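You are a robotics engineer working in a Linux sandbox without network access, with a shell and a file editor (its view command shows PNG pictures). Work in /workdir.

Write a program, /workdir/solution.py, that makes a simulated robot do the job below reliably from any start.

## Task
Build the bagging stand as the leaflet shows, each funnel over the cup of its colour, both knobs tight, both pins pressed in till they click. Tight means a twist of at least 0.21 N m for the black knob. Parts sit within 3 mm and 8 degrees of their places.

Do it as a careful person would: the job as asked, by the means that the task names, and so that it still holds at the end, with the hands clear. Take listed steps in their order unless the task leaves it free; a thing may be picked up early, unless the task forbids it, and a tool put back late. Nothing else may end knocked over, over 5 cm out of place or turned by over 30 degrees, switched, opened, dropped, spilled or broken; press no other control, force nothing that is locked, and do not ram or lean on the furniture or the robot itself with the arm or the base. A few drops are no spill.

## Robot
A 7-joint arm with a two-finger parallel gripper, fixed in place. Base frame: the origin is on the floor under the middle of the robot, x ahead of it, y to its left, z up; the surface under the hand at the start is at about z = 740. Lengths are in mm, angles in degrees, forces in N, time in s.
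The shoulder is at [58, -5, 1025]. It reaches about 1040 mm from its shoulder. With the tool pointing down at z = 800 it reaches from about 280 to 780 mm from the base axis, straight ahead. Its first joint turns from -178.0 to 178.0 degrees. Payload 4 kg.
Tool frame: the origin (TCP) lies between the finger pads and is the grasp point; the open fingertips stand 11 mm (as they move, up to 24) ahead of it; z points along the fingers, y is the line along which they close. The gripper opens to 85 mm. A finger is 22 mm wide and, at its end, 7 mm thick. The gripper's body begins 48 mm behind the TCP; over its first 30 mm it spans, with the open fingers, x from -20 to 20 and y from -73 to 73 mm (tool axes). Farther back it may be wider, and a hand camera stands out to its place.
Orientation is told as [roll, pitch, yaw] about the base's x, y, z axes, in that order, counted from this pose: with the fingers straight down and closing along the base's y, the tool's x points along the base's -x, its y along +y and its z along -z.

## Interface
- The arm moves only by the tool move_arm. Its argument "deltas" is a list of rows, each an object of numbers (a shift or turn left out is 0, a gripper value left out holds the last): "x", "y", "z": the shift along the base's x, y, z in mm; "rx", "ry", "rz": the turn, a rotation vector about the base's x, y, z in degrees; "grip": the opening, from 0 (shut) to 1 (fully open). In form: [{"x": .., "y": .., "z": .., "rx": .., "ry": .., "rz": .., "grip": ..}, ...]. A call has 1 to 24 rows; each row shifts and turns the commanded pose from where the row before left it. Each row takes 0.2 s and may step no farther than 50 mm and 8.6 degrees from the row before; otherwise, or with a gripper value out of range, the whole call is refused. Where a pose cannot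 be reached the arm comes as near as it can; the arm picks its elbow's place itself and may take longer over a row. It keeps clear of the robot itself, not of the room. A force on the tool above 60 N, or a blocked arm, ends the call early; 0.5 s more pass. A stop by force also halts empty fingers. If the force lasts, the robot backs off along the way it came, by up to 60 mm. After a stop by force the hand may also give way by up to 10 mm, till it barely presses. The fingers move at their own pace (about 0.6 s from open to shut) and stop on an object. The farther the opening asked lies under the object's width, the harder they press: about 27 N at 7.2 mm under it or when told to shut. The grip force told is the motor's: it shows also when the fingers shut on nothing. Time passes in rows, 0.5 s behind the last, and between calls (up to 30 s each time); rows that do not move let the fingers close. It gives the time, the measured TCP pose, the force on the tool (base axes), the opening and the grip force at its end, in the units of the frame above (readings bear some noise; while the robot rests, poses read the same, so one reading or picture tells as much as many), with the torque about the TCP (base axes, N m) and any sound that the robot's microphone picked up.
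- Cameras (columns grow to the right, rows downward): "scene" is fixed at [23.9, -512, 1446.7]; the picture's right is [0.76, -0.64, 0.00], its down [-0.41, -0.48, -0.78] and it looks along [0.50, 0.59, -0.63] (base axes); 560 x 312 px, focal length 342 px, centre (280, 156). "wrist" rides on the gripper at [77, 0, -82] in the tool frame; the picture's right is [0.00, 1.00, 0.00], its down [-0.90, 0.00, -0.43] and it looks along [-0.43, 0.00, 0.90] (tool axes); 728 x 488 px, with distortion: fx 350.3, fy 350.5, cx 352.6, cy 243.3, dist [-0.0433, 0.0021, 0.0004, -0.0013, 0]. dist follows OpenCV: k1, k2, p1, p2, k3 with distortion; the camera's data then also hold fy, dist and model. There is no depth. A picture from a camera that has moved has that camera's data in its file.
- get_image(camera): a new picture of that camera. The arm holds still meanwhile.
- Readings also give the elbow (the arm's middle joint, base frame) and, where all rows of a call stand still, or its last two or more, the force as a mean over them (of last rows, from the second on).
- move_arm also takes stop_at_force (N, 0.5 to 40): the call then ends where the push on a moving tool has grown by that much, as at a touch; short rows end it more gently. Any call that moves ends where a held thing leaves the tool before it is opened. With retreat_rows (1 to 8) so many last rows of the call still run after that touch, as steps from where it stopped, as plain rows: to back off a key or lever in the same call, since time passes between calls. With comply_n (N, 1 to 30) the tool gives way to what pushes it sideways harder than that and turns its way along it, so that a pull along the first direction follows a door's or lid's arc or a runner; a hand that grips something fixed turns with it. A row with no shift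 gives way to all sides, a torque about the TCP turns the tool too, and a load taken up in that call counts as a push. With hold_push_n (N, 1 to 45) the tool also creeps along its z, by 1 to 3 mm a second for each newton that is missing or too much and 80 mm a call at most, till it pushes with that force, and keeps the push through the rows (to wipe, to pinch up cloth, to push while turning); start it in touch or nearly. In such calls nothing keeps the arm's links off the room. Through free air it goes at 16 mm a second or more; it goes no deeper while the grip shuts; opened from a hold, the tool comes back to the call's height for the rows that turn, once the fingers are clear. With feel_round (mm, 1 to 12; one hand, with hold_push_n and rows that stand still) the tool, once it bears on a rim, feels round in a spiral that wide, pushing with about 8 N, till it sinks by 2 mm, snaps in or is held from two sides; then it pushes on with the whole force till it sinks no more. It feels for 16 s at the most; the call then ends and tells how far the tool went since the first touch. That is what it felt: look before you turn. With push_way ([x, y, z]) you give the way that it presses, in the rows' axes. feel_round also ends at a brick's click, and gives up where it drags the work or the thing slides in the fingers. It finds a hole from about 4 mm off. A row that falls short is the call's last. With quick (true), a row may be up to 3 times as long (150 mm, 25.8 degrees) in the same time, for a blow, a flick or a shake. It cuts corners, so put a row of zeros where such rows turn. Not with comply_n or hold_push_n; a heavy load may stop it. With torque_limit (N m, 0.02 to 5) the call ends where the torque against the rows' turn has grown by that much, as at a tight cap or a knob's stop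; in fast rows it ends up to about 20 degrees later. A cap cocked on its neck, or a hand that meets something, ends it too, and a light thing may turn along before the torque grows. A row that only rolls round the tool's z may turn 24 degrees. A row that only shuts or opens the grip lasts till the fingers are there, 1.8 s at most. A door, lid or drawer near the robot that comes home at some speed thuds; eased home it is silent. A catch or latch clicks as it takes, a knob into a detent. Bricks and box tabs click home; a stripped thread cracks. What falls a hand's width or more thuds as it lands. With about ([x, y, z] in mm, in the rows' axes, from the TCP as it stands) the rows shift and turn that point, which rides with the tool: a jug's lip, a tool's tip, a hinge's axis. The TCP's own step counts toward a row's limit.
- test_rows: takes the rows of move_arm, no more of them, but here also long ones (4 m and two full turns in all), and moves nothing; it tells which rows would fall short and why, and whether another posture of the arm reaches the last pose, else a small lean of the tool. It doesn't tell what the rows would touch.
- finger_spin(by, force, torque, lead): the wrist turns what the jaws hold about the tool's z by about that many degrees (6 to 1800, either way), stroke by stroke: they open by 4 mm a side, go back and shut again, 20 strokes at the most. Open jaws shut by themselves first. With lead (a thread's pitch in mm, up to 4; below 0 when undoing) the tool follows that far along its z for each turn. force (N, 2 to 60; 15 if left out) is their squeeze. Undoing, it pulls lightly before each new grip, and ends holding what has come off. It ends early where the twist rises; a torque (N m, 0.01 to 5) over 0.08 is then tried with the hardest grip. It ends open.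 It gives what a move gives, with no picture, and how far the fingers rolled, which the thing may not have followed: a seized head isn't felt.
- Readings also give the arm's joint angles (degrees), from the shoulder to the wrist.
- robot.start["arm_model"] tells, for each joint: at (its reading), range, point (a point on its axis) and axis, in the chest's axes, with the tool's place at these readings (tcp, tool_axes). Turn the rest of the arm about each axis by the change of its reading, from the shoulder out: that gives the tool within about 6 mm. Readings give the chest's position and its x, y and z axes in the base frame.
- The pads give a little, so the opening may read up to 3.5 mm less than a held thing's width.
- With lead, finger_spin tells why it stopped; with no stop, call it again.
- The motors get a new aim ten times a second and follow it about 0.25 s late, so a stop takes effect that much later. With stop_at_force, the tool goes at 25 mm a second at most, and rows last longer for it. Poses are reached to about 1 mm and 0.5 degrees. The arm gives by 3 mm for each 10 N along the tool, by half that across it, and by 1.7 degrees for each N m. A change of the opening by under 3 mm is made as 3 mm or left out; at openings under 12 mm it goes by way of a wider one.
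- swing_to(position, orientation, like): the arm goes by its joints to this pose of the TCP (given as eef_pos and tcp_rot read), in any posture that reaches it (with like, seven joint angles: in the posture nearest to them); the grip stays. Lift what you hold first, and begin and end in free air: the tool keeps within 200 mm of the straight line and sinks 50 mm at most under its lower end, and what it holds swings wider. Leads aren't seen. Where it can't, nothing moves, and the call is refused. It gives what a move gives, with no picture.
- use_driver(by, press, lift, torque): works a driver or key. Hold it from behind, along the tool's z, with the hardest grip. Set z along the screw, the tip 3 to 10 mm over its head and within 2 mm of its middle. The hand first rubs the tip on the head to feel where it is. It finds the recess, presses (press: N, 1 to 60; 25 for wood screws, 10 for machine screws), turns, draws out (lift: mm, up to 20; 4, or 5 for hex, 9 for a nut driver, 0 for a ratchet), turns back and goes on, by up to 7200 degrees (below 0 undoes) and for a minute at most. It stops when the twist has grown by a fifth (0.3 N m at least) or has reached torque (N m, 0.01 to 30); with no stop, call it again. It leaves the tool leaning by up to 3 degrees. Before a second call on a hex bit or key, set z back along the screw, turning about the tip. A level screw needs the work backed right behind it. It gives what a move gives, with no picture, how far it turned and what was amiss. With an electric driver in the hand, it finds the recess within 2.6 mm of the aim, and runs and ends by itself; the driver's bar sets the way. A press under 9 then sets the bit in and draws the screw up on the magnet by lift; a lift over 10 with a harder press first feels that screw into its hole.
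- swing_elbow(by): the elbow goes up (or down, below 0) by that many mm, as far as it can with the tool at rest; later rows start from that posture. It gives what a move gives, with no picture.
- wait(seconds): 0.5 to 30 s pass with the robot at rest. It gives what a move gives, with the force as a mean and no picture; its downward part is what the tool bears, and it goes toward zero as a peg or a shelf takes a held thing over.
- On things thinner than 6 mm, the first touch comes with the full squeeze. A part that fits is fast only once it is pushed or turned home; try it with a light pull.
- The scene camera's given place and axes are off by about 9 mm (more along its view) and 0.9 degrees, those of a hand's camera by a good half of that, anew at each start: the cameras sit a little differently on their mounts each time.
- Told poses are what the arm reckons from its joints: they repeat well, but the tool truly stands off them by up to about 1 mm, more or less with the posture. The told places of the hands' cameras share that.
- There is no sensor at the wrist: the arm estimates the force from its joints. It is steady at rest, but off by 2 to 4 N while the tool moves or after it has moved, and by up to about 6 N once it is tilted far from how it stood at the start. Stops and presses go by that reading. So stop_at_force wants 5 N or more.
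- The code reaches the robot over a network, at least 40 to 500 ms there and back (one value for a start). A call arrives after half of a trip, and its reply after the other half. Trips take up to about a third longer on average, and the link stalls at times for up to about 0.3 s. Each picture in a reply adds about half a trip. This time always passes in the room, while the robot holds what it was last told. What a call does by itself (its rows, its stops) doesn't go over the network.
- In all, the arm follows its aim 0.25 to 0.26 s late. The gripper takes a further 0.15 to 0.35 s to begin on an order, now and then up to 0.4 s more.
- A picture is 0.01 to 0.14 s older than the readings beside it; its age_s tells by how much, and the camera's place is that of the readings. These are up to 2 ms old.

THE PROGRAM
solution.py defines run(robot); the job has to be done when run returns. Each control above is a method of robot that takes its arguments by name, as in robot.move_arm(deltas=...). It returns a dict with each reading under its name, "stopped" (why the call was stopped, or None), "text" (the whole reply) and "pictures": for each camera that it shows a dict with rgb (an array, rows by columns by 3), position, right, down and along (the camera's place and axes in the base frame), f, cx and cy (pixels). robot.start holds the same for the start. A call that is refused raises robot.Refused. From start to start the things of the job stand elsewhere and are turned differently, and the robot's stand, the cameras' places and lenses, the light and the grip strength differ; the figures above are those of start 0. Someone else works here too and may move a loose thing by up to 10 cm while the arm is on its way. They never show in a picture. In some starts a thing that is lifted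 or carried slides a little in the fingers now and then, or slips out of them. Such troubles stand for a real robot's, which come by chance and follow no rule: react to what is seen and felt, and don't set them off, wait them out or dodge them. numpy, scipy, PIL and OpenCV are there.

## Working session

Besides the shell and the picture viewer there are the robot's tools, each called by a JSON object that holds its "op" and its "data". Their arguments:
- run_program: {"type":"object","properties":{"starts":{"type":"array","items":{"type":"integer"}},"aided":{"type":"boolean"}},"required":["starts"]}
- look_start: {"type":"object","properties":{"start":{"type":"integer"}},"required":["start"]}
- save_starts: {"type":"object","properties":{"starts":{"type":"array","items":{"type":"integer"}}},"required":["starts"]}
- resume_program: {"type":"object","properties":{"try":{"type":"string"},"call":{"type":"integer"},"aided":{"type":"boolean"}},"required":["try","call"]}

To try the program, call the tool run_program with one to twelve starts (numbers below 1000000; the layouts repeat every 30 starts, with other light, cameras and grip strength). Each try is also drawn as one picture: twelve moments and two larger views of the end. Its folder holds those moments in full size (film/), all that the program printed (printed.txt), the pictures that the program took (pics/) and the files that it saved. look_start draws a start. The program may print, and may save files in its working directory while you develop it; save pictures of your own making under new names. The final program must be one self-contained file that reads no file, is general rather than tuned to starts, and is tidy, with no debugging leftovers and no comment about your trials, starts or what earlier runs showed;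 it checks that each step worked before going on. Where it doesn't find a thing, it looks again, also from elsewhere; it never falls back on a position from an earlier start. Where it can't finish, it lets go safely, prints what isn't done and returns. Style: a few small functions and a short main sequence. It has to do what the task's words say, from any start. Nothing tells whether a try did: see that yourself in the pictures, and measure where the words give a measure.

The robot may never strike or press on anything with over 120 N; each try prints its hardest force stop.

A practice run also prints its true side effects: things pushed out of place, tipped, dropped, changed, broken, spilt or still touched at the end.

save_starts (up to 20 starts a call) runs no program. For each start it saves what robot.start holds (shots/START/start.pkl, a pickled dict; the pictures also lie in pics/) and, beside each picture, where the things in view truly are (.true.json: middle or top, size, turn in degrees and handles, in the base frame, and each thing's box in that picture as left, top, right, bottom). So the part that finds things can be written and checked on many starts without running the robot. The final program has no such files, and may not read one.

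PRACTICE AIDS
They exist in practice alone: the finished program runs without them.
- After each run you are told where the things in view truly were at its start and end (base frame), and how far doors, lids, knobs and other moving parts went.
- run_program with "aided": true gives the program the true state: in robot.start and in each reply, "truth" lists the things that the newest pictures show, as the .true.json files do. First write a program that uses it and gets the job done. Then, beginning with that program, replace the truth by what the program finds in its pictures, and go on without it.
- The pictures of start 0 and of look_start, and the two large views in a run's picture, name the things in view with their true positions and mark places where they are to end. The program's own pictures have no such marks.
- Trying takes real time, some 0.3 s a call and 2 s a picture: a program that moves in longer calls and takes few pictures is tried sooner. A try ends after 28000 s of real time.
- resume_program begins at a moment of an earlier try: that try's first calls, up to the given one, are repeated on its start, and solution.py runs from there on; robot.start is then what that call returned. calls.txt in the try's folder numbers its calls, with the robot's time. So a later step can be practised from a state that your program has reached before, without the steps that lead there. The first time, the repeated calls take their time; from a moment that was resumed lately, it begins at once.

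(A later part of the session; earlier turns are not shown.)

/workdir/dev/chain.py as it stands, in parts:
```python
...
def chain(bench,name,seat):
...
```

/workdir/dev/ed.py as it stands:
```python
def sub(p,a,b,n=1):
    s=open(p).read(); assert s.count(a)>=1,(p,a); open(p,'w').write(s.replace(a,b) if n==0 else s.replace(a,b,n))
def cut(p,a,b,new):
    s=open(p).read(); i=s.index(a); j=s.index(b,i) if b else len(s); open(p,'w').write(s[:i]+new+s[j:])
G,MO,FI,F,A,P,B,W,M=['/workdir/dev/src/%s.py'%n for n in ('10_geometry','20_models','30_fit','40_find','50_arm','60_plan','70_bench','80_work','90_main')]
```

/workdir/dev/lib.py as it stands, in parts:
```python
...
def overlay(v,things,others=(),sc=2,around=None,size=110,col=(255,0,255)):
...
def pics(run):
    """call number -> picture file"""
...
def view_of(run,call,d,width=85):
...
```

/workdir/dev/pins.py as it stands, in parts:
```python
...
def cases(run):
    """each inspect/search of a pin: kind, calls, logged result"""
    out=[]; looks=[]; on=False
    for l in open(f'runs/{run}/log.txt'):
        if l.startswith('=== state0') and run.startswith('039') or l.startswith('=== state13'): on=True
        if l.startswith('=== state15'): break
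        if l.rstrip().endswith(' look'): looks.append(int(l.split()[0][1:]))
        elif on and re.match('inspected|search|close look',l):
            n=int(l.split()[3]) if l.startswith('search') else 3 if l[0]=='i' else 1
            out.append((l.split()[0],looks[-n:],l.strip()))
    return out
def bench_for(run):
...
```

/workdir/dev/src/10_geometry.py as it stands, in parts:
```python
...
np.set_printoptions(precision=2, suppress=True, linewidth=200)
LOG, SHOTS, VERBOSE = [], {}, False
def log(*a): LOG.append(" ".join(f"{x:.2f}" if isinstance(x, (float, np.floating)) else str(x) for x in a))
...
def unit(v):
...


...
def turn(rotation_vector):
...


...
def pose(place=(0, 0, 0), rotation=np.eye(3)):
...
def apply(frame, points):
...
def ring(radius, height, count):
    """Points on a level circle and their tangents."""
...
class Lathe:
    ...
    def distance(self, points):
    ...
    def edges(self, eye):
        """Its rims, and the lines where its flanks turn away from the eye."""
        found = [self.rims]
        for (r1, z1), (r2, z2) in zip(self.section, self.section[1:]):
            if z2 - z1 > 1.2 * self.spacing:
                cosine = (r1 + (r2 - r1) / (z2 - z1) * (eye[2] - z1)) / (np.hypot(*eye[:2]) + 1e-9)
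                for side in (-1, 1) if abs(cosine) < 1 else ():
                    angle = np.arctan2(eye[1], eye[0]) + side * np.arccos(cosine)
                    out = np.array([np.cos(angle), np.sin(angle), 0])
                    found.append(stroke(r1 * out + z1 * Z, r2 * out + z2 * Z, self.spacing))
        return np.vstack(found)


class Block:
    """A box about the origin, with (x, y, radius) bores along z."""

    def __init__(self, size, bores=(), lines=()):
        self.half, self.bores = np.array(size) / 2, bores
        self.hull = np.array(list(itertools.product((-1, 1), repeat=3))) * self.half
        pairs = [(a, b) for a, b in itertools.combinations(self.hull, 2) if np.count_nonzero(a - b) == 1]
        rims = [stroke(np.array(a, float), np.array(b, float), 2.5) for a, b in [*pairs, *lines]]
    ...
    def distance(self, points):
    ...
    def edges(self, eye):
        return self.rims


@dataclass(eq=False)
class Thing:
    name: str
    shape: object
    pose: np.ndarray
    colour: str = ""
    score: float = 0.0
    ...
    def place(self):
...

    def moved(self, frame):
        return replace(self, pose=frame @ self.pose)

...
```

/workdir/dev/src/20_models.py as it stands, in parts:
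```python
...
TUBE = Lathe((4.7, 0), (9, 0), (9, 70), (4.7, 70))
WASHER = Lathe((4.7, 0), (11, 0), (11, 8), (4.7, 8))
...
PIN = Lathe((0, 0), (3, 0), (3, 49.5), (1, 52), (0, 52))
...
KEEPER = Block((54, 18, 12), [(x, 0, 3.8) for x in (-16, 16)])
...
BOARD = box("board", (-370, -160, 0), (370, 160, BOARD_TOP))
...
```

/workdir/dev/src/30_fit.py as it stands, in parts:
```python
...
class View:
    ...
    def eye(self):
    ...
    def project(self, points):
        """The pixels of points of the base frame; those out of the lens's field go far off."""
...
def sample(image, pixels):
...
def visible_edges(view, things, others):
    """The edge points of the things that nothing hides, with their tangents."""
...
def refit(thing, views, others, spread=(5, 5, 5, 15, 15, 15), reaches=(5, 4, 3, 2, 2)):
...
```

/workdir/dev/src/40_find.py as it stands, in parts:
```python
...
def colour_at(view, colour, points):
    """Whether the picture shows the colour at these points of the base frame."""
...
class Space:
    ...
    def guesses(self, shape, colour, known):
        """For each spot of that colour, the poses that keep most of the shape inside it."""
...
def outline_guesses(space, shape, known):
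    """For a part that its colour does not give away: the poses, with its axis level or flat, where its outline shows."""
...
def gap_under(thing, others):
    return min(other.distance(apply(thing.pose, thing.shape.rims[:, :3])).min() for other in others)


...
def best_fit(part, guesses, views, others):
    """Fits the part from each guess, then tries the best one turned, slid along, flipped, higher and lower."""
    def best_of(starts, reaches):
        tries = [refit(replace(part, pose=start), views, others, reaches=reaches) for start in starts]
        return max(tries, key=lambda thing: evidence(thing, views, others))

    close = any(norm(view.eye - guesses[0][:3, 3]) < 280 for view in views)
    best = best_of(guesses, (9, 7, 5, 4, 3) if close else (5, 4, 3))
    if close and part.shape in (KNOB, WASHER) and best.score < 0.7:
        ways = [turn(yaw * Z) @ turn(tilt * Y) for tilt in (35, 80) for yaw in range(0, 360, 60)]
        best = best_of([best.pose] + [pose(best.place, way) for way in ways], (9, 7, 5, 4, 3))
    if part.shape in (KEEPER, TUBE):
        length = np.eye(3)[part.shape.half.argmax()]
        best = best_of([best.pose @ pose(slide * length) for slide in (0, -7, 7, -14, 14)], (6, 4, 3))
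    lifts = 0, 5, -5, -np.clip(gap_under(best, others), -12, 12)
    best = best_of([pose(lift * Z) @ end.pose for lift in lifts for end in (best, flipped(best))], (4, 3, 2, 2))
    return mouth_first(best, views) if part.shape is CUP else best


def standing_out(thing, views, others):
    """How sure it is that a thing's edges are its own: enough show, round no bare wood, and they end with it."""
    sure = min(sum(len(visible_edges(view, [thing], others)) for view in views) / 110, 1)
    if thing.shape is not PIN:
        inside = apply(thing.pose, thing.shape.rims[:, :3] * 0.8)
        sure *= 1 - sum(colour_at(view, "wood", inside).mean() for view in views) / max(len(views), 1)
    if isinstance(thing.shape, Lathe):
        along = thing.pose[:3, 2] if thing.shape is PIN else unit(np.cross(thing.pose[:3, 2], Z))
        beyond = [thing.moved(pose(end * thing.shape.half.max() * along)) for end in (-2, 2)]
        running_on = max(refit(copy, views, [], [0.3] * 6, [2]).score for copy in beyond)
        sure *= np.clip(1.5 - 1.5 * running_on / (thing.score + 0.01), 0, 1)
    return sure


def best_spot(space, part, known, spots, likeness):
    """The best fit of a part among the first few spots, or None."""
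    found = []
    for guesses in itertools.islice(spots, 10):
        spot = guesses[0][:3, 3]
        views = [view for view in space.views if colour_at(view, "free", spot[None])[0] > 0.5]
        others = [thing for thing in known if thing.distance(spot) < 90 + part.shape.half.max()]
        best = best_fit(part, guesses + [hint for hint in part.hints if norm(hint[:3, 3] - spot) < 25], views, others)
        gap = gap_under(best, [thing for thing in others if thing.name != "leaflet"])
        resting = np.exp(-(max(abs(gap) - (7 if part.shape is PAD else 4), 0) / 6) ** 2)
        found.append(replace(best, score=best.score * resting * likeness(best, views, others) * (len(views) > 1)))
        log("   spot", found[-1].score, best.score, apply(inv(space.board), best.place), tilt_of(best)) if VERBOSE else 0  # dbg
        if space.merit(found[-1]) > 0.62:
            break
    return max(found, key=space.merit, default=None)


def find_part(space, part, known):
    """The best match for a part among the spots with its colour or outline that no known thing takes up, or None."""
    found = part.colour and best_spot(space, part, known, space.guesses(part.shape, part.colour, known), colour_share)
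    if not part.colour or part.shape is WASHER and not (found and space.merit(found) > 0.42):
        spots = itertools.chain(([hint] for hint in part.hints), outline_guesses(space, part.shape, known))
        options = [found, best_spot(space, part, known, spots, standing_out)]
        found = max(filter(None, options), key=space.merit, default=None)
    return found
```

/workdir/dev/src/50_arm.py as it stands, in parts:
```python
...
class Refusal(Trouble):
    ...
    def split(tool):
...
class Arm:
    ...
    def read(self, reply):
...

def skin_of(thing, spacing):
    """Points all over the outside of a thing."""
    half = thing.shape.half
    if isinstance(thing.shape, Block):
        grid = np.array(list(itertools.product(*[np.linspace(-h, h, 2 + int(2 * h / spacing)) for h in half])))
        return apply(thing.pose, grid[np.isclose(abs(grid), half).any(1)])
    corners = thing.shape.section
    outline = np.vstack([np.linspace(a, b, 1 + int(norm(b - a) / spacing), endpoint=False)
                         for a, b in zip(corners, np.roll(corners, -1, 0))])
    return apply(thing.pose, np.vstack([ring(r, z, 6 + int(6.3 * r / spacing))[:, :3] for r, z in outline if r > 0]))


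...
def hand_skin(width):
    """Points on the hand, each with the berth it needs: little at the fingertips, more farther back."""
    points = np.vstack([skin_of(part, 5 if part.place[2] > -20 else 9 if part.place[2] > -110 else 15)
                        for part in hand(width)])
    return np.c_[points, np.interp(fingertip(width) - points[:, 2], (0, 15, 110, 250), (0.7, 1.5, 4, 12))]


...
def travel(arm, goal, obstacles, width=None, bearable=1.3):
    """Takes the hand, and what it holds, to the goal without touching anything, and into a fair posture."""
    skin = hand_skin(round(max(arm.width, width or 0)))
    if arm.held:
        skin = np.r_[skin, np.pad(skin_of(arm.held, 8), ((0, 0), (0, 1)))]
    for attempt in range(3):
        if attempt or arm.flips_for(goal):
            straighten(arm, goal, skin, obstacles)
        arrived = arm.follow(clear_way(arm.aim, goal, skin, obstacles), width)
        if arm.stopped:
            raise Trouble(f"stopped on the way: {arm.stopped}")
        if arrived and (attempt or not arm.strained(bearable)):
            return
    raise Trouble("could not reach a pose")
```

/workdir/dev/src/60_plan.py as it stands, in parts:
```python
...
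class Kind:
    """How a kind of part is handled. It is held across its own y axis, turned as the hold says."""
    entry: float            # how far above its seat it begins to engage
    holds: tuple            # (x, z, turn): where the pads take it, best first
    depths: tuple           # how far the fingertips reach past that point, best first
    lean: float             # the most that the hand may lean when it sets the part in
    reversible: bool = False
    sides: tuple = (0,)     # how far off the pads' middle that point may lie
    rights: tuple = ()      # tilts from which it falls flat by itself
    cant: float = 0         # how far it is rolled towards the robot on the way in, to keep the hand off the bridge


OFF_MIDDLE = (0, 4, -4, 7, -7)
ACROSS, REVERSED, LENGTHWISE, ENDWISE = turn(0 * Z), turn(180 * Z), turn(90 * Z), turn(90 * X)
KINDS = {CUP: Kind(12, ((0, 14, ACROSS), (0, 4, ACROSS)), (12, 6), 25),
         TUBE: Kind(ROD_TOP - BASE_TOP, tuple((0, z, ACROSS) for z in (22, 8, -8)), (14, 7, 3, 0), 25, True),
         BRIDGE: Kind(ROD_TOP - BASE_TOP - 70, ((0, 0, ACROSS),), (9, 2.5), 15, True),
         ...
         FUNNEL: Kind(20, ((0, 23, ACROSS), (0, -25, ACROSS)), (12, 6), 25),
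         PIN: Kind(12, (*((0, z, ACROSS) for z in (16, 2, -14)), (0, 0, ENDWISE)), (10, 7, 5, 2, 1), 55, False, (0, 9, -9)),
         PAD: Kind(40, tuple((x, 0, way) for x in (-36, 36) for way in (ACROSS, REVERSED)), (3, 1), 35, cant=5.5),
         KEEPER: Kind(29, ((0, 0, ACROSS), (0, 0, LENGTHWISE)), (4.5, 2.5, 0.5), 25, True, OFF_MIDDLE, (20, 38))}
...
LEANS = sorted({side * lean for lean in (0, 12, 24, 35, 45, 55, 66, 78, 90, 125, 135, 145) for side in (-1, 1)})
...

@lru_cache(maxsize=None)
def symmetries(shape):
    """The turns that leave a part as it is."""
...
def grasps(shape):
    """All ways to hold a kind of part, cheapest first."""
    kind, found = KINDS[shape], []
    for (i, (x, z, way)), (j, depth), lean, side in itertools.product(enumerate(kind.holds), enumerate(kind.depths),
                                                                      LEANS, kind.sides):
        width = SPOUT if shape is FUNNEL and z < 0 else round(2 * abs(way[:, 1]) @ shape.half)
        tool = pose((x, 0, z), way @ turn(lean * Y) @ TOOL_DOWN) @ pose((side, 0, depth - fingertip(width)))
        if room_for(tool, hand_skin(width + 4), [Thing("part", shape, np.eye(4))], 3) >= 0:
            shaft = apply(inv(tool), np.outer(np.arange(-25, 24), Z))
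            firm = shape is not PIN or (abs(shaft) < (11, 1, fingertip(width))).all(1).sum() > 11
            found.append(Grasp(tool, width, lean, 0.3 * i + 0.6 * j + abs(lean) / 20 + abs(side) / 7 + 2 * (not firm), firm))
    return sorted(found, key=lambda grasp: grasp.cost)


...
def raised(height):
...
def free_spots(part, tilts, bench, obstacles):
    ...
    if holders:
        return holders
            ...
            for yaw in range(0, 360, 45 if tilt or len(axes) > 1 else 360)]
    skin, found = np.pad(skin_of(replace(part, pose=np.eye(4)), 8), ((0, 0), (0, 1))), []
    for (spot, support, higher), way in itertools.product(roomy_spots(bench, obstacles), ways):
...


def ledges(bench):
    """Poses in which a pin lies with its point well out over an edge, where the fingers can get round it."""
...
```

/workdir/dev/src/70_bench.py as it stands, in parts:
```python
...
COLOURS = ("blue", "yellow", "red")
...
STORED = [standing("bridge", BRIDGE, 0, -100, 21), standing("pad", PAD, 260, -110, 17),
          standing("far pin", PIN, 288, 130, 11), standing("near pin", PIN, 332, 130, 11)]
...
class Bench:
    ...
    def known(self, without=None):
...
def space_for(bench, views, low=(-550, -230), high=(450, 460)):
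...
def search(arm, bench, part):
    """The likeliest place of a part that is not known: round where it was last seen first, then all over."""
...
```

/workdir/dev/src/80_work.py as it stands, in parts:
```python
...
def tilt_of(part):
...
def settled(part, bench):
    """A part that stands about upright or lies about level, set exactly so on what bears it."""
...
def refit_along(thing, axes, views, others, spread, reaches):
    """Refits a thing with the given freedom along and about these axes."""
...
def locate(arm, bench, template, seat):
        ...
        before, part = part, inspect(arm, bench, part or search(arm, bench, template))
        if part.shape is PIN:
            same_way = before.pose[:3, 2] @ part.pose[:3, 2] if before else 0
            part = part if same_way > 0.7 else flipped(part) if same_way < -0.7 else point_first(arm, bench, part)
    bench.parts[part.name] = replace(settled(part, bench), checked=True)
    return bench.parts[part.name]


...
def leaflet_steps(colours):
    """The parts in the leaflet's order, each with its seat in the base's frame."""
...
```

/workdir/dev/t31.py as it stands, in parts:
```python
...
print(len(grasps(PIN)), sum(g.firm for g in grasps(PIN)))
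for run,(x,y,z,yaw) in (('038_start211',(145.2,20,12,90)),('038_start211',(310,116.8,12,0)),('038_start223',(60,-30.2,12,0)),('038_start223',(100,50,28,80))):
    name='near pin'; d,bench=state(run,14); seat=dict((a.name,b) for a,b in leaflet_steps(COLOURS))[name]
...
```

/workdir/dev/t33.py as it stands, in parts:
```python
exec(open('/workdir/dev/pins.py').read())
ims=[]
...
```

View /tmp/a.png

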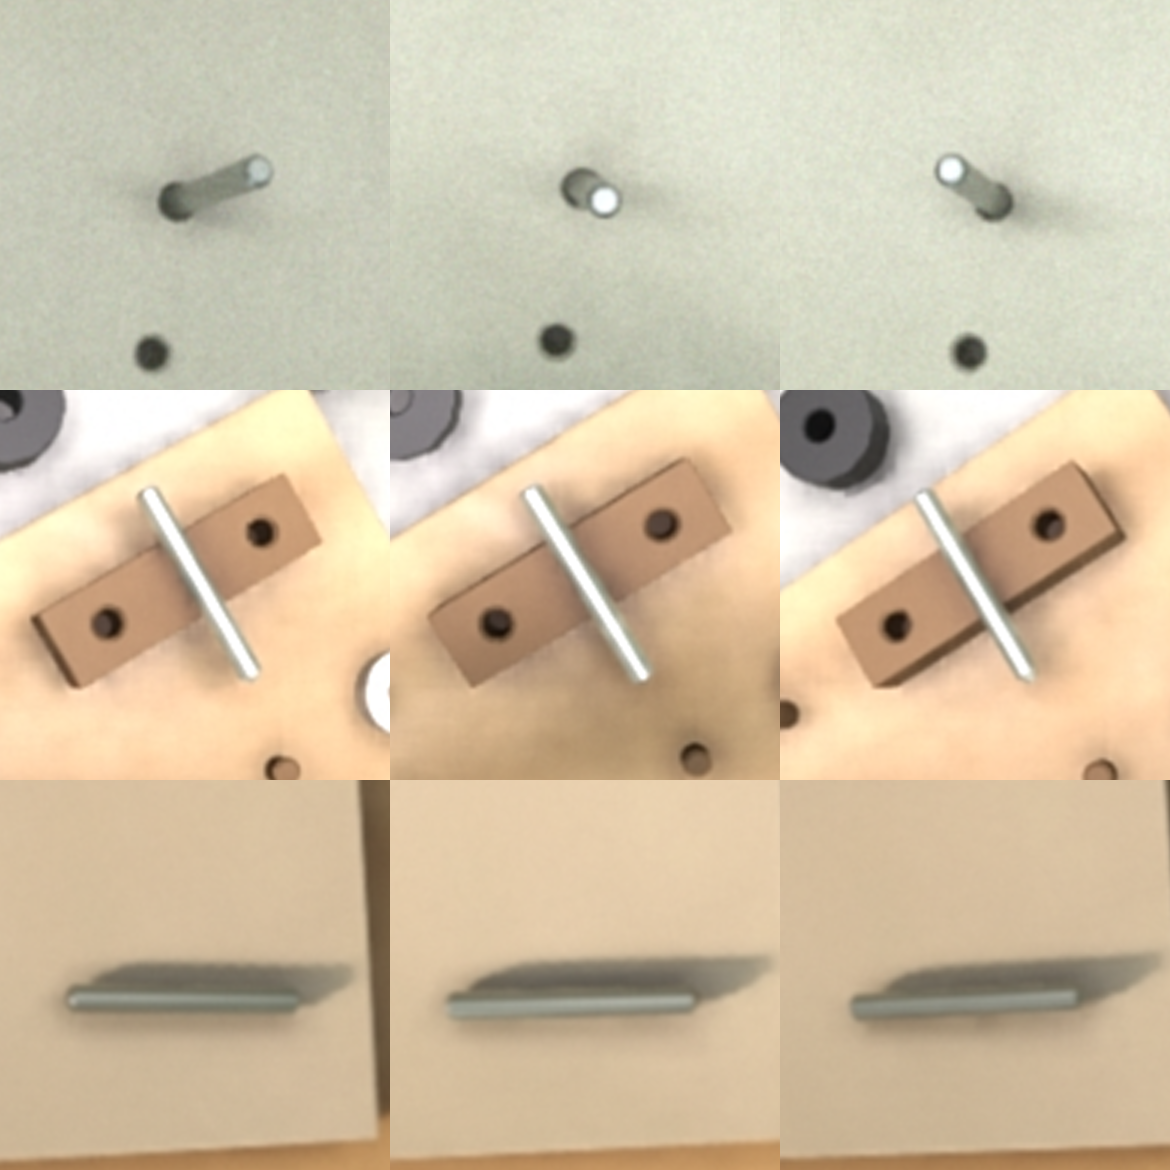

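```bash
cd /workdir
cat > /tmp/e.py <<'E'
exec(open('/workdir/dev/ed.py').read())
sub(P,'ACROSS, REVERSED, LENGTHWISE, ENDWISE = turn(0 * Z), turn(180 * Z), turn(90 * Z), turn(90 * X)\n','')
s=open(P).read()
s=s.replace('PIN: Kind(12, (*((0, z, ACROSS) for z in (16, 2, -14)), (0, 0, ENDWISE)), (10, 7, 5, 2, 1), 55, False, (0, 9, -9)),','PIN: Kind(12, ((0, 16, 0), (0, 2, 0), (0, -14, 0)), (10, 7, 5, 2, 1), 55, False, (0, 9, -9)),')
s=s.replace('tuple((0, z, ACROSS) for z in (22, 8, -8))','((0, 22, 0), (0, 8, 0), (0, -8, 0))').replace('tuple((x, 0, way) for x in (-36, 36) for way in (ACROSS, REVERSED))','tuple((x, 0, spin) for x in (-36, 36) for spin in (0, 180))')
s=s.replace('ACROSS','0').replace('LENGTHWISE','90').replace('(x, z, turn): where','(x, z, spin): where').replace('axis, turned as the hold says','axis, spun about its z as the hold says')
s=s.replace('''for (i, (x, z, way)), (j, depth), lean, side in itertools.product(enumerate(kind.holds), enumerate(kind.depths),
                                                                      LEANS''','''for (i, (x, z, spin)), (j, depth), lean, side in itertools.product(enumerate(kind.holds), enumerate(kind.depths),
                                                                       LEANS''').replace('abs(way[:, 1])','abs(turn(spin * Z)[:, 1])').replace('way @ turn(lean * Y)','turn(spin * Z) @ turn(lean * Y)')
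open(P,'w').write(s)
# cached skins
cut(A,'def skin_of(','@lru_cache(maxsize=None)\ndef hand_skin','')
sub(A,'skin_of(part, 5 if part.place[2] > -20 else 9 if part.place[2] > -110 else 15)','part.skin(5 if part.place[2] > -20 else 9 if part.place[2] > -110 else 15)')
sub(A,'skin_of(arm.held, 8)','arm.held.skin(8)')
sub(P,'np.pad(skin_of(replace(part, pose=np.eye(4)), 8), ((0, 0), (0, 1)))','np.pad(part.shape.skin(8), ((0, 0), (0, 1)))',0)
sub(G,'''        return np.vstack(found)


class Block''','''        return np.vstack(found)

    @lru_cache(maxsize=32)
    def skin(self, spacing):
        outline = np.vstack([np.linspace(a, b, 1 + int(norm(b - a) / spacing), endpoint=False)
                             for a, b in zip(self.section, np.roll(self.section, -1, 0))])
        return np.vstack([ring(r, z, 6 + int(6.3 * r / spacing))[:, :3] for r, z in outline if r > 0])


class Block''')
sub(G,'''        return self.rims


@dataclass''','''        return self.rims

    @lru_cache(maxsize=32)
    def skin(self, spacing):
        grid = np.array(list(itertools.product(*[np.linspace(-h, h, 2 + int(2 * h / spacing)) for h in self.half])))
        return grid[np.isclose(abs(grid), self.half).any(1)]


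@dataclass''')
sub(G,'''    def moved(self, frame):''','''    def skin(self, spacing):
        """Points all over its outside."""
        return apply(self.pose, self.shape.skin(spacing))

    def moved(self, frame):''')
sub(F,'''    return min(other.distance(apply(thing.pose, thing.shape.rims[:, :3])).min() for other in others)''','''    points = thing.skin(2) if thing.shape is PIN else apply(thing.pose, thing.shape.rims[:, :3])
    return min(other.distance(points).min() for other in others)''')
sub(F,'''    if part.shape in (KEEPER, TUBE):
''','''    if part.shape is PIN:
        aside = unit(np.cross(best.pose[:3, 2], Z) + 0.01 * X)
        best = best_of([pose(step * aside) @ start for start in (best.pose, guesses[0]) for step in (0, -3, 3)], (3, 3, 2))
    if part.shape in (KEEPER, TUBE, PIN):
''')
sub(F,'''for slide in (0, -7, 7, -14, 14)], (6, 4, 3))''','''for slide in (0, -7, 7, -14, 14)],
                       (3, 3, 2) if part.shape is PIN else (6, 4, 3))''')
cut(F,'''    if thing.shape is not PIN:
        inside''','''        along = thing.pose''','''    inside = np.outer(range(-14, 15, 2), Z) if thing.shape is PIN else thing.shape.rims[:, :3] * 0.8
    sure *= 1 - sum(colour_at(view, "wood", apply(thing.pose, inside)).mean() for view in views) / max(len(views), 1)
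    if thing.shape is WASHER or thing.shape is PIN and abs(thing.pose[2, 2]) < 0.9:
''')
sub(F,'''        spots = itertools.chain(([hint] for hint in part.hints), outline_guesses(space, part.shape, known))
''','''        outlines = (guesses for guesses in outline_guesses(space, part.shape, known)
                    if part.colour or (inv(space.board) @ guesses[0])[0, 3] < BOARD.shape.half[0] + 30)
        spots = itertools.chain(([hint] for hint in part.hints), outlines)
''')
E
python /tmp/e.py; grep -n "skin_of" dev/src/*.py
cat > dev/t34.py <<'E'
exec(open('/workdir/dev/pins.py').read())
for run in sys.argv[1:]:
    d,b=bench_for(run); prev=None; res=[]; C=cases(run); out=[]
    template=[p for p in STORED if p.name=='far pin'][0]; seats=[b.base@s for p,s in leaflet_steps(COLOURS) if 'pin' in p.name]
    for k,(kind,calls,l) in enumerate(C):
        m=re.search(r'\[([^]]*)\]',l)
        if kind=='close' or not m or len(calls)>3: continue
        old=np.array(m.group(1).split(),float); t=re.search(r'truth \[([^]]*)\]',l if kind=='inspected' else C[k+1][2] if k+1<len(C) else '')
        tl=l if kind=='inspected' else C[k+1][2] if k+1<len(C) else ''
        true=None
        if t:
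            off=np.array(t.group(1).split(),float)@b.board[:3,:3]; true=np.array(re.search(r'\[([^]]*)\]',tl).group(1).split(),float)+off
        V=[view_of(run,c,d) for c in calls]
        # the spot looked at
        rays=[(v.eye,v.camera[:3,2]) for v in V]; Am=sum(np.eye(3)-np.outer(a,a) for e,a in rays); spot=np.linalg.solve(Am,sum((np.eye(3)-np.outer(a,a))@e for e,a in rays))
        mid=apply(inv(b.board),spot)[:2]; margin=175 if kind=='search' else 60
        space=space_for(b,V,mid-margin,mid+margin)
        if kind=='search': hints=[b.board@template.pose,seats[0]]
        elif prev is not None and norm(prev.place-spot)<25: hints=[prev.pose]
        else: hints=[g for g in ledges(b)+seats if norm(g[:3,3]-spot)<8]; hints=[raised(-3)(g) if abs(g[2,2])<.5 else g for g in hints]
        t0=time.time(); f=find_part(space,replace(template,hints=hints),b.known()); prev=f if kind=='search' else None
        p=apply(inv(b.board),f.place)
        print(run[-3:],kind[:4],calls[-1],'old',l.split()[4 if kind=='search' else 1],old.round(),'new %.2f'%f.score,p.round(),'T%.0f'%tilt_of(f),'err',(true-p).round(1) if true is not None else '','%.0fs'%(time.time()-t0),flush=True)
E
(python dev/t34.py 039_start211 039_start64 > /tmp/o1 &  python dev/t34.py 039_start68 039_start84 > /tmp/o2; wait); cat /tmp/o1 /tmp/o2 | sed -E 's/ +/ /g; s/\[ /[/g; s/\.\]/]/g; s/\. / /g'
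```

```text
211 sear 53 old 0.70 [40 20 27] new 0.70 [40 20 27] T90 err [-0.3 1.1 0.9] 2s
211 insp 59 old 0.70 [40 20 29] new 0.70 [40 20 29] T90 err [-0.3 0.9 -1.4] 1s
211 sear 77 old 0.53 [100 13 29] new 0.67 [99 12 28] T88 err [-0.6 0.7 0.3] 2s
211 insp 83 old 0.51 [99 14 29] new 0.65 [97 13 33] T90 err [0.9 -0.3 -4.7] 1s
211 insp 104 old 0.68 [129 -5 28] new 0.68 [129 -5 29] T92 err [1 -0.1 -1 ] 1s
211 insp 142 old 0.17 [-78 87 29] new 0.64 [-59 28 43] T5 err [0.2 0 -2.8] 1s
211 sear 149 old 0.31 [-96 209 2] new 0.66 [-58 28 41] T3 err 1s
211 insp 209 old 0.51 [-69 -24 24] new 0.66 [-59 28 41] T5 err [0.2 0.3 -1.3] 1s
211 sear 227 old 0.40 [-59 27 40] new 0.64 [-58 29 42] T5 err 1s
211 insp 260 old 0.60 [-58 29 42] new 0.69 [-59 28 42] T5 err [0.2 -0.1 -2.1] 1s
211 insp 283 old 0.66 [134 -5 30] new 0.67 [134 -6 29] T91 err [0.8 0.8 -0 ] 1s
211 sear 324 old 0.67 [99 11 29] new 0.76 [-61 26 40] T3 err [161.2 -15.2 -12.4] 1s
211 insp 330 old 0.76 [100 10 29] new 0.77 [100 11 28] T89 err [0.2 0.2 -0.4] 1s
211 sear 349 old 0.72 [262 -32 13] new 0.59 [262 -31 10] T87 err [-0.9 -1.3 2.4] 3s
211 insp 355 old 0.66 [262 -33 9] new 0.75 [262 -32 9] T89 err [-1 -0.5 3 ] 1s
211 insp 376 old 0.66 [134 26 30] new 0.66 [134 27 29] T89 err [-0.2 -0.6 -1.4] 1s
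211 sear 411 old 0.66 [-39 -10 29] new 0.70 [-60 27 39] T1 err [21.8 -37.5 -10.7] 1s
211 insp 417 old 0.70 [-38 -11 27] new 0.43 [-39 -11 27] T84 err [0.9 -0 1.4] 3s
211 insp 438 old 0.68 [134 -6 29] new 0.69 [133 -6 28] T89 err [0.4 -0.3 -0.3] 1s
t64 sear 51 old 0.59 [102 9 27] new 0.65 [110 9 26] T90 err [-12.4 -3.9 0.8] 2s
t64 insp 61 old 0.51 [103 9 31] new 0.51 [104 9 31] T95 err [-6.1 -3.5 -4 ] 3s
t64 sear 85 old 0.55 [96 4 27] new 0.55 [101 9 27] T89 err [-3.9 -4.1 -0.5] 3s
t64 insp 95 old 0.47 [97 4 25] new 0.47 [97 5 28] T90 err [-0.1 0.1 -1.4] 3s
t64 sear 112 old 0.53 [94 9 27] new 0.53 [94 9 26] T96 err [1.4 1.4 0.3] 3s
t64 insp 118 old 0.53 [95 9 26] new 0.51 [95 9 28] T90 err [0.1 0.7 -0.9] 3s
t64 sear 133 old 0.57 [92 12 29] new 0.57 [93 12 29] T94 err [1.4 1.3 -1.9] 3s
t64 insp 143 old 0.45 [94 12 26] new 0.54 [94 11 26] T88 err [0.2 2.4 1.2] 3s
t64 sear 160 old 0.56 [92 18 26] new 0.55 [92 18 26] T91 err [1 1 1] 3s
t64 insp 170 old 0.53 [93 19 25] new 0.55 [93 18 25] T91 err [0.5 1 1.5] 3s
t64 sear 185 old 0.61 [76 25 27] new 0.62 [76 26 27] T87 err [1.1 1.6 -0 ] 2s
t64 insp 195 old 0.57 [77 26 25] new 0.61 [77 26 25] T90 err [-0.1 1.6 1.9] 3s
t64 sear 210 old 0.60 [72 31 28] new 0.60 [72 31 28] T87 err [0.7 1.5 -1.5] 3s
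t64 insp 220 old 0.51 [73 32 26] new 0.57 [116 -24 23] T88 err [-43 57.2 4.2] 3s
t64 sear 240 old 0.43 [59 41 30] new 0.54 [62 44 29] T102 err [1.3 -1 -2.3] 3s
t64 insp 246 old 0.50 [63 43 27] new 0.49 [63 43 27] T84 err [0.8 0.6 0.1] 3s
t64 sear 263 old 0.62 [74 43 25] new 0.61 [74 43 25] T86 err [1.7 0.7 1.4] 3s
t64 insp 269 old 0.49 [75 44 27] new 0.50 [75 44 27] T89 err [0.2 0.1 -0.3] 3s
t64 sear 289 old 0.53 [83 49 28] new 0.53 [83 49 28] T95 err [1.6 1.5 -1.2] 3s
t64 insp 295 old 0.50 [85 49 25] new 0.51 [85 49 26] T95 err [-0.2 1.2 1 ] 3s
t64 sear 315 old 0.38 [-61 27 27] new 0.44 [117 73 29] T106 err [-18.3 4.7 -2.7] 3s
t64 insp 321 old 0.37 [-119 -30 27] new 0.18 [-116 58 22] T95 err [214.9 19.4 4.3] 3s
t64 sear 343 old 0.33 [-59 26 30] new 0.31 [-93 -207 -1] T88 err 3s
t64 insp 371 old 0.27 [287 130 24] new 0.14 [316 164 4] T75 err [-216.8 -86.2 22.2] 3s
t64 sear 378 old 0.16 [427 227 12] new 0.21 [398 48 3] T87 err 3s
t64 insp 406 old 0.14 [233 -66 8] new 0.00 [262 -59 3] T90 err [-163.5 136.7 23.9] 2s
t64 sear 413 old 0.36 [451 86 1] new 0.50 [116 72 25] T89 err [-17.4 4.9 1.3] 3s
t64 insp 419 old 0.47 [398 47 -0] new 0.50 [398 47 -0] T90 err [-298.7 30.2 27.1] 3s
t64 sear 435 old 0.39 [287 130 34] new 0.26 [325 209 -0] T92 err 3s
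t64 insp 485 old 0.42 [265 179 3] new 0.25 [265 166 0] T89 err [-165.7 -88.7 26.3] 3s
t68 sear 60 old 0.58 [101 19 27] new 0.68 [102 20 29] T85 err [-0.2 0.1 -1.5] 2s
t68 insp 66 old 0.48 [100 19 26] new 0.50 [100 18 30] T90 err [1.8 1.9 -3.1] 3s
t68 sear 81 old 0.59 [103 21 26] new 0.69 [101 19 27] T88 err [-0.6 0.4 0.4] 2s
t68 insp 87 old 0.43 [100 19 27] new 0.62 [101 20 25] T89 err [-0.6 -0.3 2 ] 1s
t68 sear 103 old 0.72 [104 22 31] new 0.72 [104 22 31] T90 err [-1 -0.2 -3.8] 2s
t68 insp 109 old 0.50 [103 21 27] new 0.53 [101 20 30] T91 err [1.3 1.6 -3.3] 2s
t68 insp 130 old 0.55 [135 -6 26] new 0.55 [135 -6 26] T86 err [-0.1 -0.3 0.8] 3s
t68 sear 164 old 0.46 [-41 34 32] new 0.64 [-44 37 27] T95 err [0.7 -0.5 0.6] 2s
t68 insp 170 old 0.49 [-41 35 28] new 0.56 [-42 37 26] T90 err [-1 -0.7 2 ] 3s
t68 insp 222 old 0.62 [-60 34 27] new 0.62 [-60 35 27] T88 err [-1.7 -0.7 1 ] 1s
t68 sear 240 old 0.54 [-85 192 18] new 0.65 [-84 66 28] T90 err [-2.1 1.9 0 ] 1s
t68 insp 246 old 0.25 [-85 192 15] new 0.25 [-42 188 19] T56 err [-44 -120.6 9.1] 3s
t68 sear 253 old 0.14 [-60 24 34] new 0.59 [-85 68 28] T89 err 3s
t68 insp 307 old 0.38 [286 129 27] new 0.03 [256 162 10] T90 err [-342.5 -94.8 17.8] 3s
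t68 sear 322 old 0.34 [424 216 3] new 0.15 [209 296 7] T83 err 3s
t68 insp 350 old 0.23 [452 146 11] new 0.13 [360 162 11] T122 err [-29.3 -32.4 25.6] 3s
t68 sear 357 old 0.30 [452 305 9] new 0.00 [379 -32 -2] T118 err 2s
t68 insp 410 old 0.15 [287 131 38] new 0.00 [303 144 22] T92 err [-389.7 -76.8 5.5] 3s
t68 sear 417 old 0.20 [426 114 9] new 0.38 [204 276 6] T91 err 3s
t68 insp 480 old 0.27 [429 284 -0] new 0.18 [359 289 11] T111 err 3s
t68 sear 487 old 0.12 [572 311 10] new 0.02 [288 129 31] T155 err 2s
t68 insp 515 old 0.05 [425 240 9] new 0.11 [379 288 16] T132 err [-48 -158 20.4] 3s
t68 sear 522 old 0.32 [287 131 36] new 0.06 [401 261 1] T110 err 3s
t68 insp 576 old 0.07 [483 231 1] new 0.03 [360 208 -2] T96 err [-29.5 -78.6 38.9] 3s
t68 sear 583 old 0.17 [564 230 0] new 0.00 [291 62 7] T91 err 3s
t68 insp 636 old 0.23 [452 147 12] new 0.21 [375 130 1] T91 err [-44.3 -0.6 36.2] 3s
t68 sear 643 old 0.08 [458 86 8] new 0.30 [390 25 7] T84 err 3s
t68 insp 706 old 0.12 [444 174 12] new 0.21 [377 42 8] T75 err [-46.3 87.8 29.1] 3s
t84 sear 52 old 0.81 [42 12 30] new 0.81 [42 12 30] T89 err [0.7 0.3 -1.5] 2s
t84 insp 58 old 0.78 [43 12 28] new 0.78 [43 12 28] T90 err [0.4 0.8 -0.1] 1s
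t84 sear 75 old 0.73 [29 9 29] new 0.78 [30 8 28] T89 err [-0.1 1 0 ] 2s
t84 insp 81 old 0.79 [29 8 28] new 0.80 [29 8 28] T90 err [0.2 0.8 0.2] 1s
t84 insp 101 old 0.64 [134 25 26] new 0.63 [134 25 26] T92 err [0.3 0.5 2 ] 1s
t84 sear 144 old 0.68 [99 19 29] new 0.69 [-59 28 40] T1 err [-1.8 -0.3 -0.9] 1s
t84 insp 150 old 0.72 [99 19 29] new 0.71 [100 20 30] T89 err [-161.7 7.6 9.5] 1s
t84 sear 165 old 0.69 [86 13 29] new 0.67 [-59 27 40] T2 err [-2.7 -0.3 -1 ] 1s
t84 insp 171 old 0.72 [86 13 28] new 0.72 [87 13 29] T89 err [-148.5 13.9 10.5] 1s
t84 sear 187 old 0.64 [86 21 26] new 0.70 [-60 28 39] T3 err [-1 -0.7 0.2] 1s
t84 insp 193 old 0.71 [86 20 29] new 0.71 [87 21 29] T90 err [-148 6.2 9.8] 1s
t84 sear 209 old 0.69 [71 13 27] new 0.74 [-60 27 41] T3 err [-1.5 -0.2 -2.4] 1s
t84 insp 215 old 0.79 [70 13 28] new 0.79 [71 14 28] T89 err [-132.5 13.3 10.7] 1s
t84 sear 232 old 0.75 [73 11 27] new 0.73 [-59 27 41] T2 err [-2.5 -0.1 -1.7] 1s
t84 insp 238 old 0.82 [72 11 26] new 0.80 [74 11 26] T90 err [-134.8 16 13.3] 1s
t84 insp 261 old 0.27 [365 67 10] new 0.45 [312 127 30] T90 err [-2.8 -0.9 -1.8] 3s
t84 sear 268 old 0.52 [440 197 22] new 0.22 [405 150 0] T92 err [-95.8 -24.3 28 ] 3s
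t84 insp 274 old 0.43 [440 196 20] new 0.43 [404 176 6] T79 err [-94.4 -50.7 21.8] 3s
t84 sear 283 old 0.36 [331 130 36] new 0.49 [312 126 28] T96 err [-2.5 -0 0.2] 3s
t84 insp 289 old 0.28 [306 137 12] new 0.47 [312 126 30] T89 err [-2.8 -0.2 -2 ] 3s
t84 sear 296 old 0.23 [427 126 6] new 0.42 [203 226 1] T88 err 3s
t84 insp 346 old 0.48 [403 150 11] new 0.24 [376 130 2] T89 err [-66.2 -3.9 26 ] 3s
t84 sear 363 old 0.51 [425 127 2] new 0.38 [243 295 11] T94 err [66.1 -169.2 16.6] 3s
t84 insp 369 old 0.34 [397 157 7] new 0.18 [374 146 8] T86 err [-65.1 -19.8 19.5] 3s
t84 sear 376 old 0.26 [331 131 40] new 0.67 [242 23 21] T84 err 3s
t84 insp 404 old 0.26 [-438 152 13] new 0.27 [-438 150 13] T75 err 3s
t84 sear 411 old 0.23 [-328 -28 15] new 0.22 [-245 205 0] T96 err 3s
t84 insp 461 old 0.39 [403 176 1] new 0.30 [398 167 17] T96 err [-88.5 -41.2 10.6] 3s
t84 sear 472 old 0.20 [426 282 6] new 0.47 [311 127 28] T76 err 3s
t84 insp 522 old 0.35 [402 175 8] new 0.37 [411 154 13] T104 err [-101.4 -28.5 15.3] 2s
t84 sear 531 old 0.46 [454 307 6] new 0.32 [238 330 7] T89 err 3s
t84 insp 537 old 0.19 [454 305 10] new 0.18 [403 257 3] T82 err 3s
t84 sear 544 old 0.17 [489 145 2] new 0.36 [377 171 1] T87 err 2s
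t84 insp 594 old 0.25 [451 148 12] new 0.13 [380 147 10] T103 err [-70.2 -21.4 17.5] 2s
```

```bash
cd /workdir && cat > dev/t33.py <<'E'
exec(open('/workdir/dev/pins.py').read())
ims=[]
for run,c,at in (('039_start64',417,(398,47,0)),('039_start64',218,(116,-24,23)),('039_start84',272,(404,176,6)),('039_start84',294,(203,226,1)),('039_start84',374,(242,23,21)),('039_start68',415,(204,276,6)),('039_start64',411,(116,72,25)),('039_start84',542,(377,171,1))):
    d,b=bench_for(run); c=min(pics(run),key=lambda k:abs(k-c))
    ims.append(overlay(view_of(run,c,d),[],sc=2.3,around=apply(b.board,at),size=130))
grid(ims,4)
E
python dev/t33.py
```

```text
(no output)
```

View /tmp/a.png

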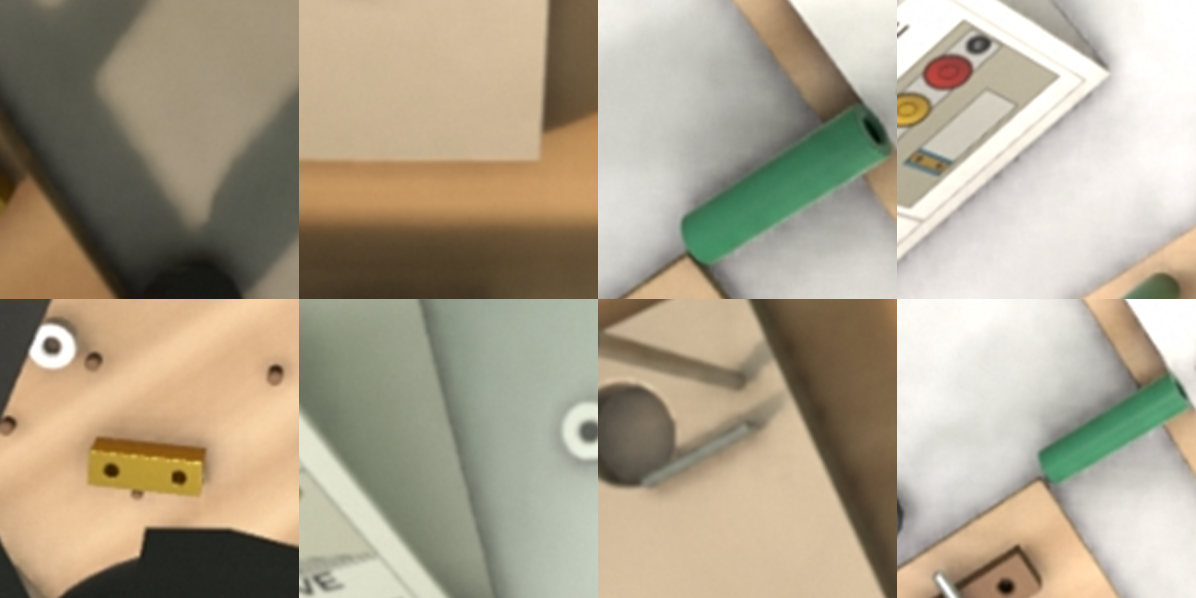

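```bash
cd /workdir && cat > /tmp/e.py <<'E'
exec(open('/workdir/dev/ed.py').read())
cut(F,'def standing_out(','def best_spot(','''def strip(view, pin, lengths, breadths):
    """The colours of the picture on a grid along and across a pin."""
    along = pin.pose[:3, 2]
    across = unit(np.cross(along, view.eye - pin.place))
    return sample(view.smooth, view.project(pin.place + np.outer(lengths, along)[:, None] + np.outer(breadths, across)))


def bar_contrast(view, pin):
    """How much a lying pin stands out: from any blend of what lies on its two sides, and from what lies past each end."""
    past_one, one, other, past_other = [strip(view, pin, np.arange(a, a + 10), np.arange(-6, 6.1, 0.5)).mean(0)
                                        for a in (-39, -20, 11, 30)]
    profile, inside = (one + other) / 2, slice(7, 18)
    blends = np.linspace(profile[0], profile[-1], 20)[:, None]
    contrasts = [norm(profile[inside] - blends, axis=2).min(0).max(),
                 norm((one - past_one)[inside], axis=1).mean(), norm((other - past_other)[inside], axis=1).mean()]
    return min(contrasts) / norm(profile, axis=1).mean()


def standing_out(thing, views, others):
    """How sure it is that a thing's edges are its own: enough show, round no other colour, and they end with it."""
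    sure = min(sum(len(visible_edges(view, [thing], others)) for view in views) / 110, 1)
    inside = apply(thing.pose, np.outer(range(-14, 15), Z) if thing.shape is PIN else thing.shape.rims[:, :3] * 0.8)
    foreign = ("wood", "yellow", "green", "red", "blue") if thing.shape is PIN else ("wood",)
    sure *= 1 - sum(colour_at(view, colour, inside).mean() for view in views for colour in foreign) / max(len(views), 1)
    if thing.shape is PIN and abs(thing.pose[2, 2]) < 0.9 and views:
        bar = np.median([bar_contrast(view, thing) for view in views]); BARS.append((thing, bar, sure))  # dbg
        sure *= min(np.median([bar_contrast(view, thing) for view in views]) / 0.1, 1)
    if thing.shape is WASHER:
        along = unit(np.cross(thing.pose[:3, 2], Z))
        beyond = [thing.moved(pose(end * thing.shape.half.max() * along)) for end in (-2, 2)]
        running_on = max(refit(copy, views, [], [0.3] * 6, [2]).score for copy in beyond)
        sure *= np.clip(1.5 - 1.5 * running_on / (thing.score + 0.01), 0, 1)
    return sure


''')
sub(G,'LOG, SHOTS, VERBOSE = [], {}, False','LOG, SHOTS, VERBOSE, BARS = [], {}, False, []')
E
python /tmp/e.py
cat > dev/t34.py <<'E'
exec(open('/workdir/dev/pins.py').read())
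# true places (board frame) by call range
TRUE={'039_start211':[(60,(40,21,28)),(84,(98.5,12.5,28)),(105,(130,-5,28)),(261,(-59,28,40)),(284,(134.6,-5,29)),(331,(100,11,28)),(356,(261,-32,12)),(377,(134,26,28)),(418,(-38,-11,28)),(439,(134,-6,28))],
'039_start64':[(96,(97,5,27)),(119,(95,10,27)),(144,(94,13,27)),(171,(93,19,27)),(196,(77,27,27)),(221,(73,33,27)),(247,(63,43,27)),(270,(75,44,27)),(296,(85,50,27)),(999,(98.6,77.5,27))],
'039_start68':[(88,(101,20,27)),(110,(103,22,27)),(131,(135,-6,27)),(171,(-43,36,27)),(223,(-61,34,28)),(999,(-86,68,28))],
'039_start84':[(59,(43,12,28)),(82,(30,9,28)),(102,(134,26,28)),(151,(99,19,28)),(172,(86,13,28)),(194,(86,20,28)),(216,(70,13,28)),(239,(72,11,28)),(999,(309,126,28))],
'038_start211':[(999,(185,93,12))],'038_start223':[(642,(164,77,18)),(666,(-99.5,12.5,27)),(685,(267,-19.5,11)),(720,(-29,3,28))]}
for run in sys.argv[1:]:
    d,b=bench_for(run); prev=None; good=[]; false=[]; bad=[]; bars=[]
    template=[p for p in STORED if p.name=='far pin'][0]; seats=[b.base@s for p,s in leaflet_steps(COLOURS) if 'pin' in p.name]
    for kind,calls,l in cases(run):
        true=next((np.array(p) for c,p in TRUE[run] if calls[-1]<=c),None)
        if kind=='close' or true is None or (run=='038_start211' and calls[-1]>580) or (len(calls)>3 and 'all' not in os.environ.get('M','')): continue
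        if run[:3]=='038' or run[-3:]=='211' and calls[-1]>300 or run[-2:]=='84' and calls[-1]>130: b.parts['far']=replace(template,name='far',pose=seats[0])
        V=[view_of(run,c,d) for c in calls]
        rays=[(v.eye,v.camera[:3,2]) for v in V]; Am=sum(np.eye(3)-np.outer(a,a) for e,a in rays); spot=np.linalg.solve(Am,sum((np.eye(3)-np.outer(a,a))@e for e,a in rays))
        mid=apply(inv(b.board),spot)[:2]; margin=175 if kind=='search' else 60
        space=space_for(b,V,mid-margin,mid+margin) if len(V)<=3 else space_for(b,V)
        if kind=='search': hints=[b.board@template.pose,seats['far' in b.parts]]
        elif prev is not None and norm(prev.place-spot)<25: hints=[prev.pose]
        else: hints=[g for g in ledges(b)+seats if norm(g[:3,3]-spot)<8]; hints=[raised(-3)(g) if abs(g[2,2])<.5 else g for g in hints]
        BARS.clear(); f=find_part(space,replace(template,hints=hints),b.known()); prev=f if kind=='search' else None
        p=apply(inv(b.board),f.place); there=len(V)>3 or (abs(true[:2]-mid)<margin-15).all()
        if norm(p-true)<5: good.append(f.score); bars+=[x for t,x,s in BARS if t.pose is f.pose]
        elif there: bad.append(f'{calls[-1]}:{f.score:.2f}{(p-true).round()}')
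        else: false.append((round(float(f.score),2),calls[-1]))
    print(run,'good',np.sort(good).round(2)[:8],len(good),'bars',np.sort(bars).round(2)[:5],'\n  bad',*bad,'\n  false',sorted(false)[::-1][:4],flush=True)
E
(python dev/t34.py 039_start211 039_start64 038_start211 > /tmp/o1 &  python dev/t34.py 039_start68 039_start84 038_start223 > /tmp/o2; wait); cat /tmp/o1 /tmp/o2 | sed -E 's/ +/ /g; s/\[ /[/g; s/\.\]/]/g; s/\. / /g'
```

```text
039_start211 good [0.59 0.61 0.64 0.64 0.65 0.66 0.66 0.66] 19 bars [0.11 0.16 0.17 0.2 0.21] 
 bad 
 false []
039_start64 good [0.35 0.37 0.39 0.39 0.39 0.43 0.44 0.44] 14 bars [0.06 0.07 0.07 0.07 0.07] 
 bad 51:0.65[13 4 -1] 61:0.51[7 4 4] 85:0.55[4 4 0] 143:0.43[-3 0 13] 263:0.38[-135 -19 24] 289:0.39[-143 -25 24] 315:0.07[19 -5 2] 413:0.11[18 -5 -2] 
 false [(0.25, 419), (0.2, 343), (0.14, 371), (0.13, 485)]
038_start211 good [0.52 0.54 0.63] 3 bars [0.24 0.27 0.3 ] 
 bad 561:0.47[-3 3 3] 
 false []
039_start68 good [0.5 0.53 0.55 0.56 0.59 0.62 0.62 0.64] 12 bars [0.1 0.12 0.15 0.16 0.16] 
 bad 
 false [(0.3, 643), (0.25, 246), (0.22, 350), (0.21, 480)]
039_start84 good [0.35 0.45 0.47 0.49 0.54 0.63 0.63 0.67] 20 bars [0.09 0.1 0.11 0.11 0.12] 
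 bad 268:0.11[96 24 -28] 296:0.03[-106 100 -27] 363:0.19[64 -165 -25] 376:0.67[-67 -103 -7] 544:0.10[79 46 -11] 
 false [(0.27, 369), (0.23, 461), (0.2, 346), (0.17, 274)]
038_start223 good [0.56 0.58 0.59 0.66] 4 bars [0.17 0.23 0.27 0.35] 
 bad 635:0.32[-145 116 -5] 684:0.00[-26 -60 4] 
 false []
```

```bash
cd /workdir && cat > dev/t35.py <<'E'
exec(open('/workdir/dev/pins.py').read())
data=[]; ims=[]
for run in ('039_start211','039_start64','039_start68','039_start84'):
    d,b=bench_for(run); template=STORED[2]
    for kind,calls,l in cases(run):
        if kind!='close': continue
        T=np.r_[eval(re.search(r'\[\[.*?\]\]',l).group(0)),[[0,0,0,1]]]; T[:3,:3]=Rotation.from_matrix(T[:3,:3]).as_matrix()
        pin=replace(template,pose=T); p=apply(inv(b.board),pin.place)
        if p[0]>360 or abs(T[2,2])>.5 or float(l.split()[3])<.05 or p[1]<-20 and p[0]<0: continue
        v=view_of(run,calls[0],d); pin=settled(pin,b); aside=unit(np.cross(pin.pose[:3,2],Z))
        tries=[refit_along(pin.moved(pose(a*aside+s*pin.pose[:3,2])),np.eye(3),[v],[],(2,2,.5,.5,.5,3),(5,4,3,2,2)) for a in (0,-2,2,-4,4,-7,7) for s in (0,-3,3,-7,7)]
        pin=max(tries,key=lambda t:t.score); data.append((run,calls[0],pin.pose))
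        im=strip(v,pin,np.r_[np.arange(-31,-17,.125),np.arange(17,31,.125)],np.arange(-6,6,.125)).transpose(1,0,2)[...,::-1].astype(np.uint8).copy()
        im=cv2.copyMakeBorder(im,0,3,0,8,0); cv2.putText(im,f'{len(data)-1} {pin.score:.2f}',(80,12),0,.42,(255,0,255)); ims.append(im)
pickle.dump(data,open('dev/closes.pkl','wb')); grid(ims,5)
E
python dev/t35.py
```

```text
(no output)
```

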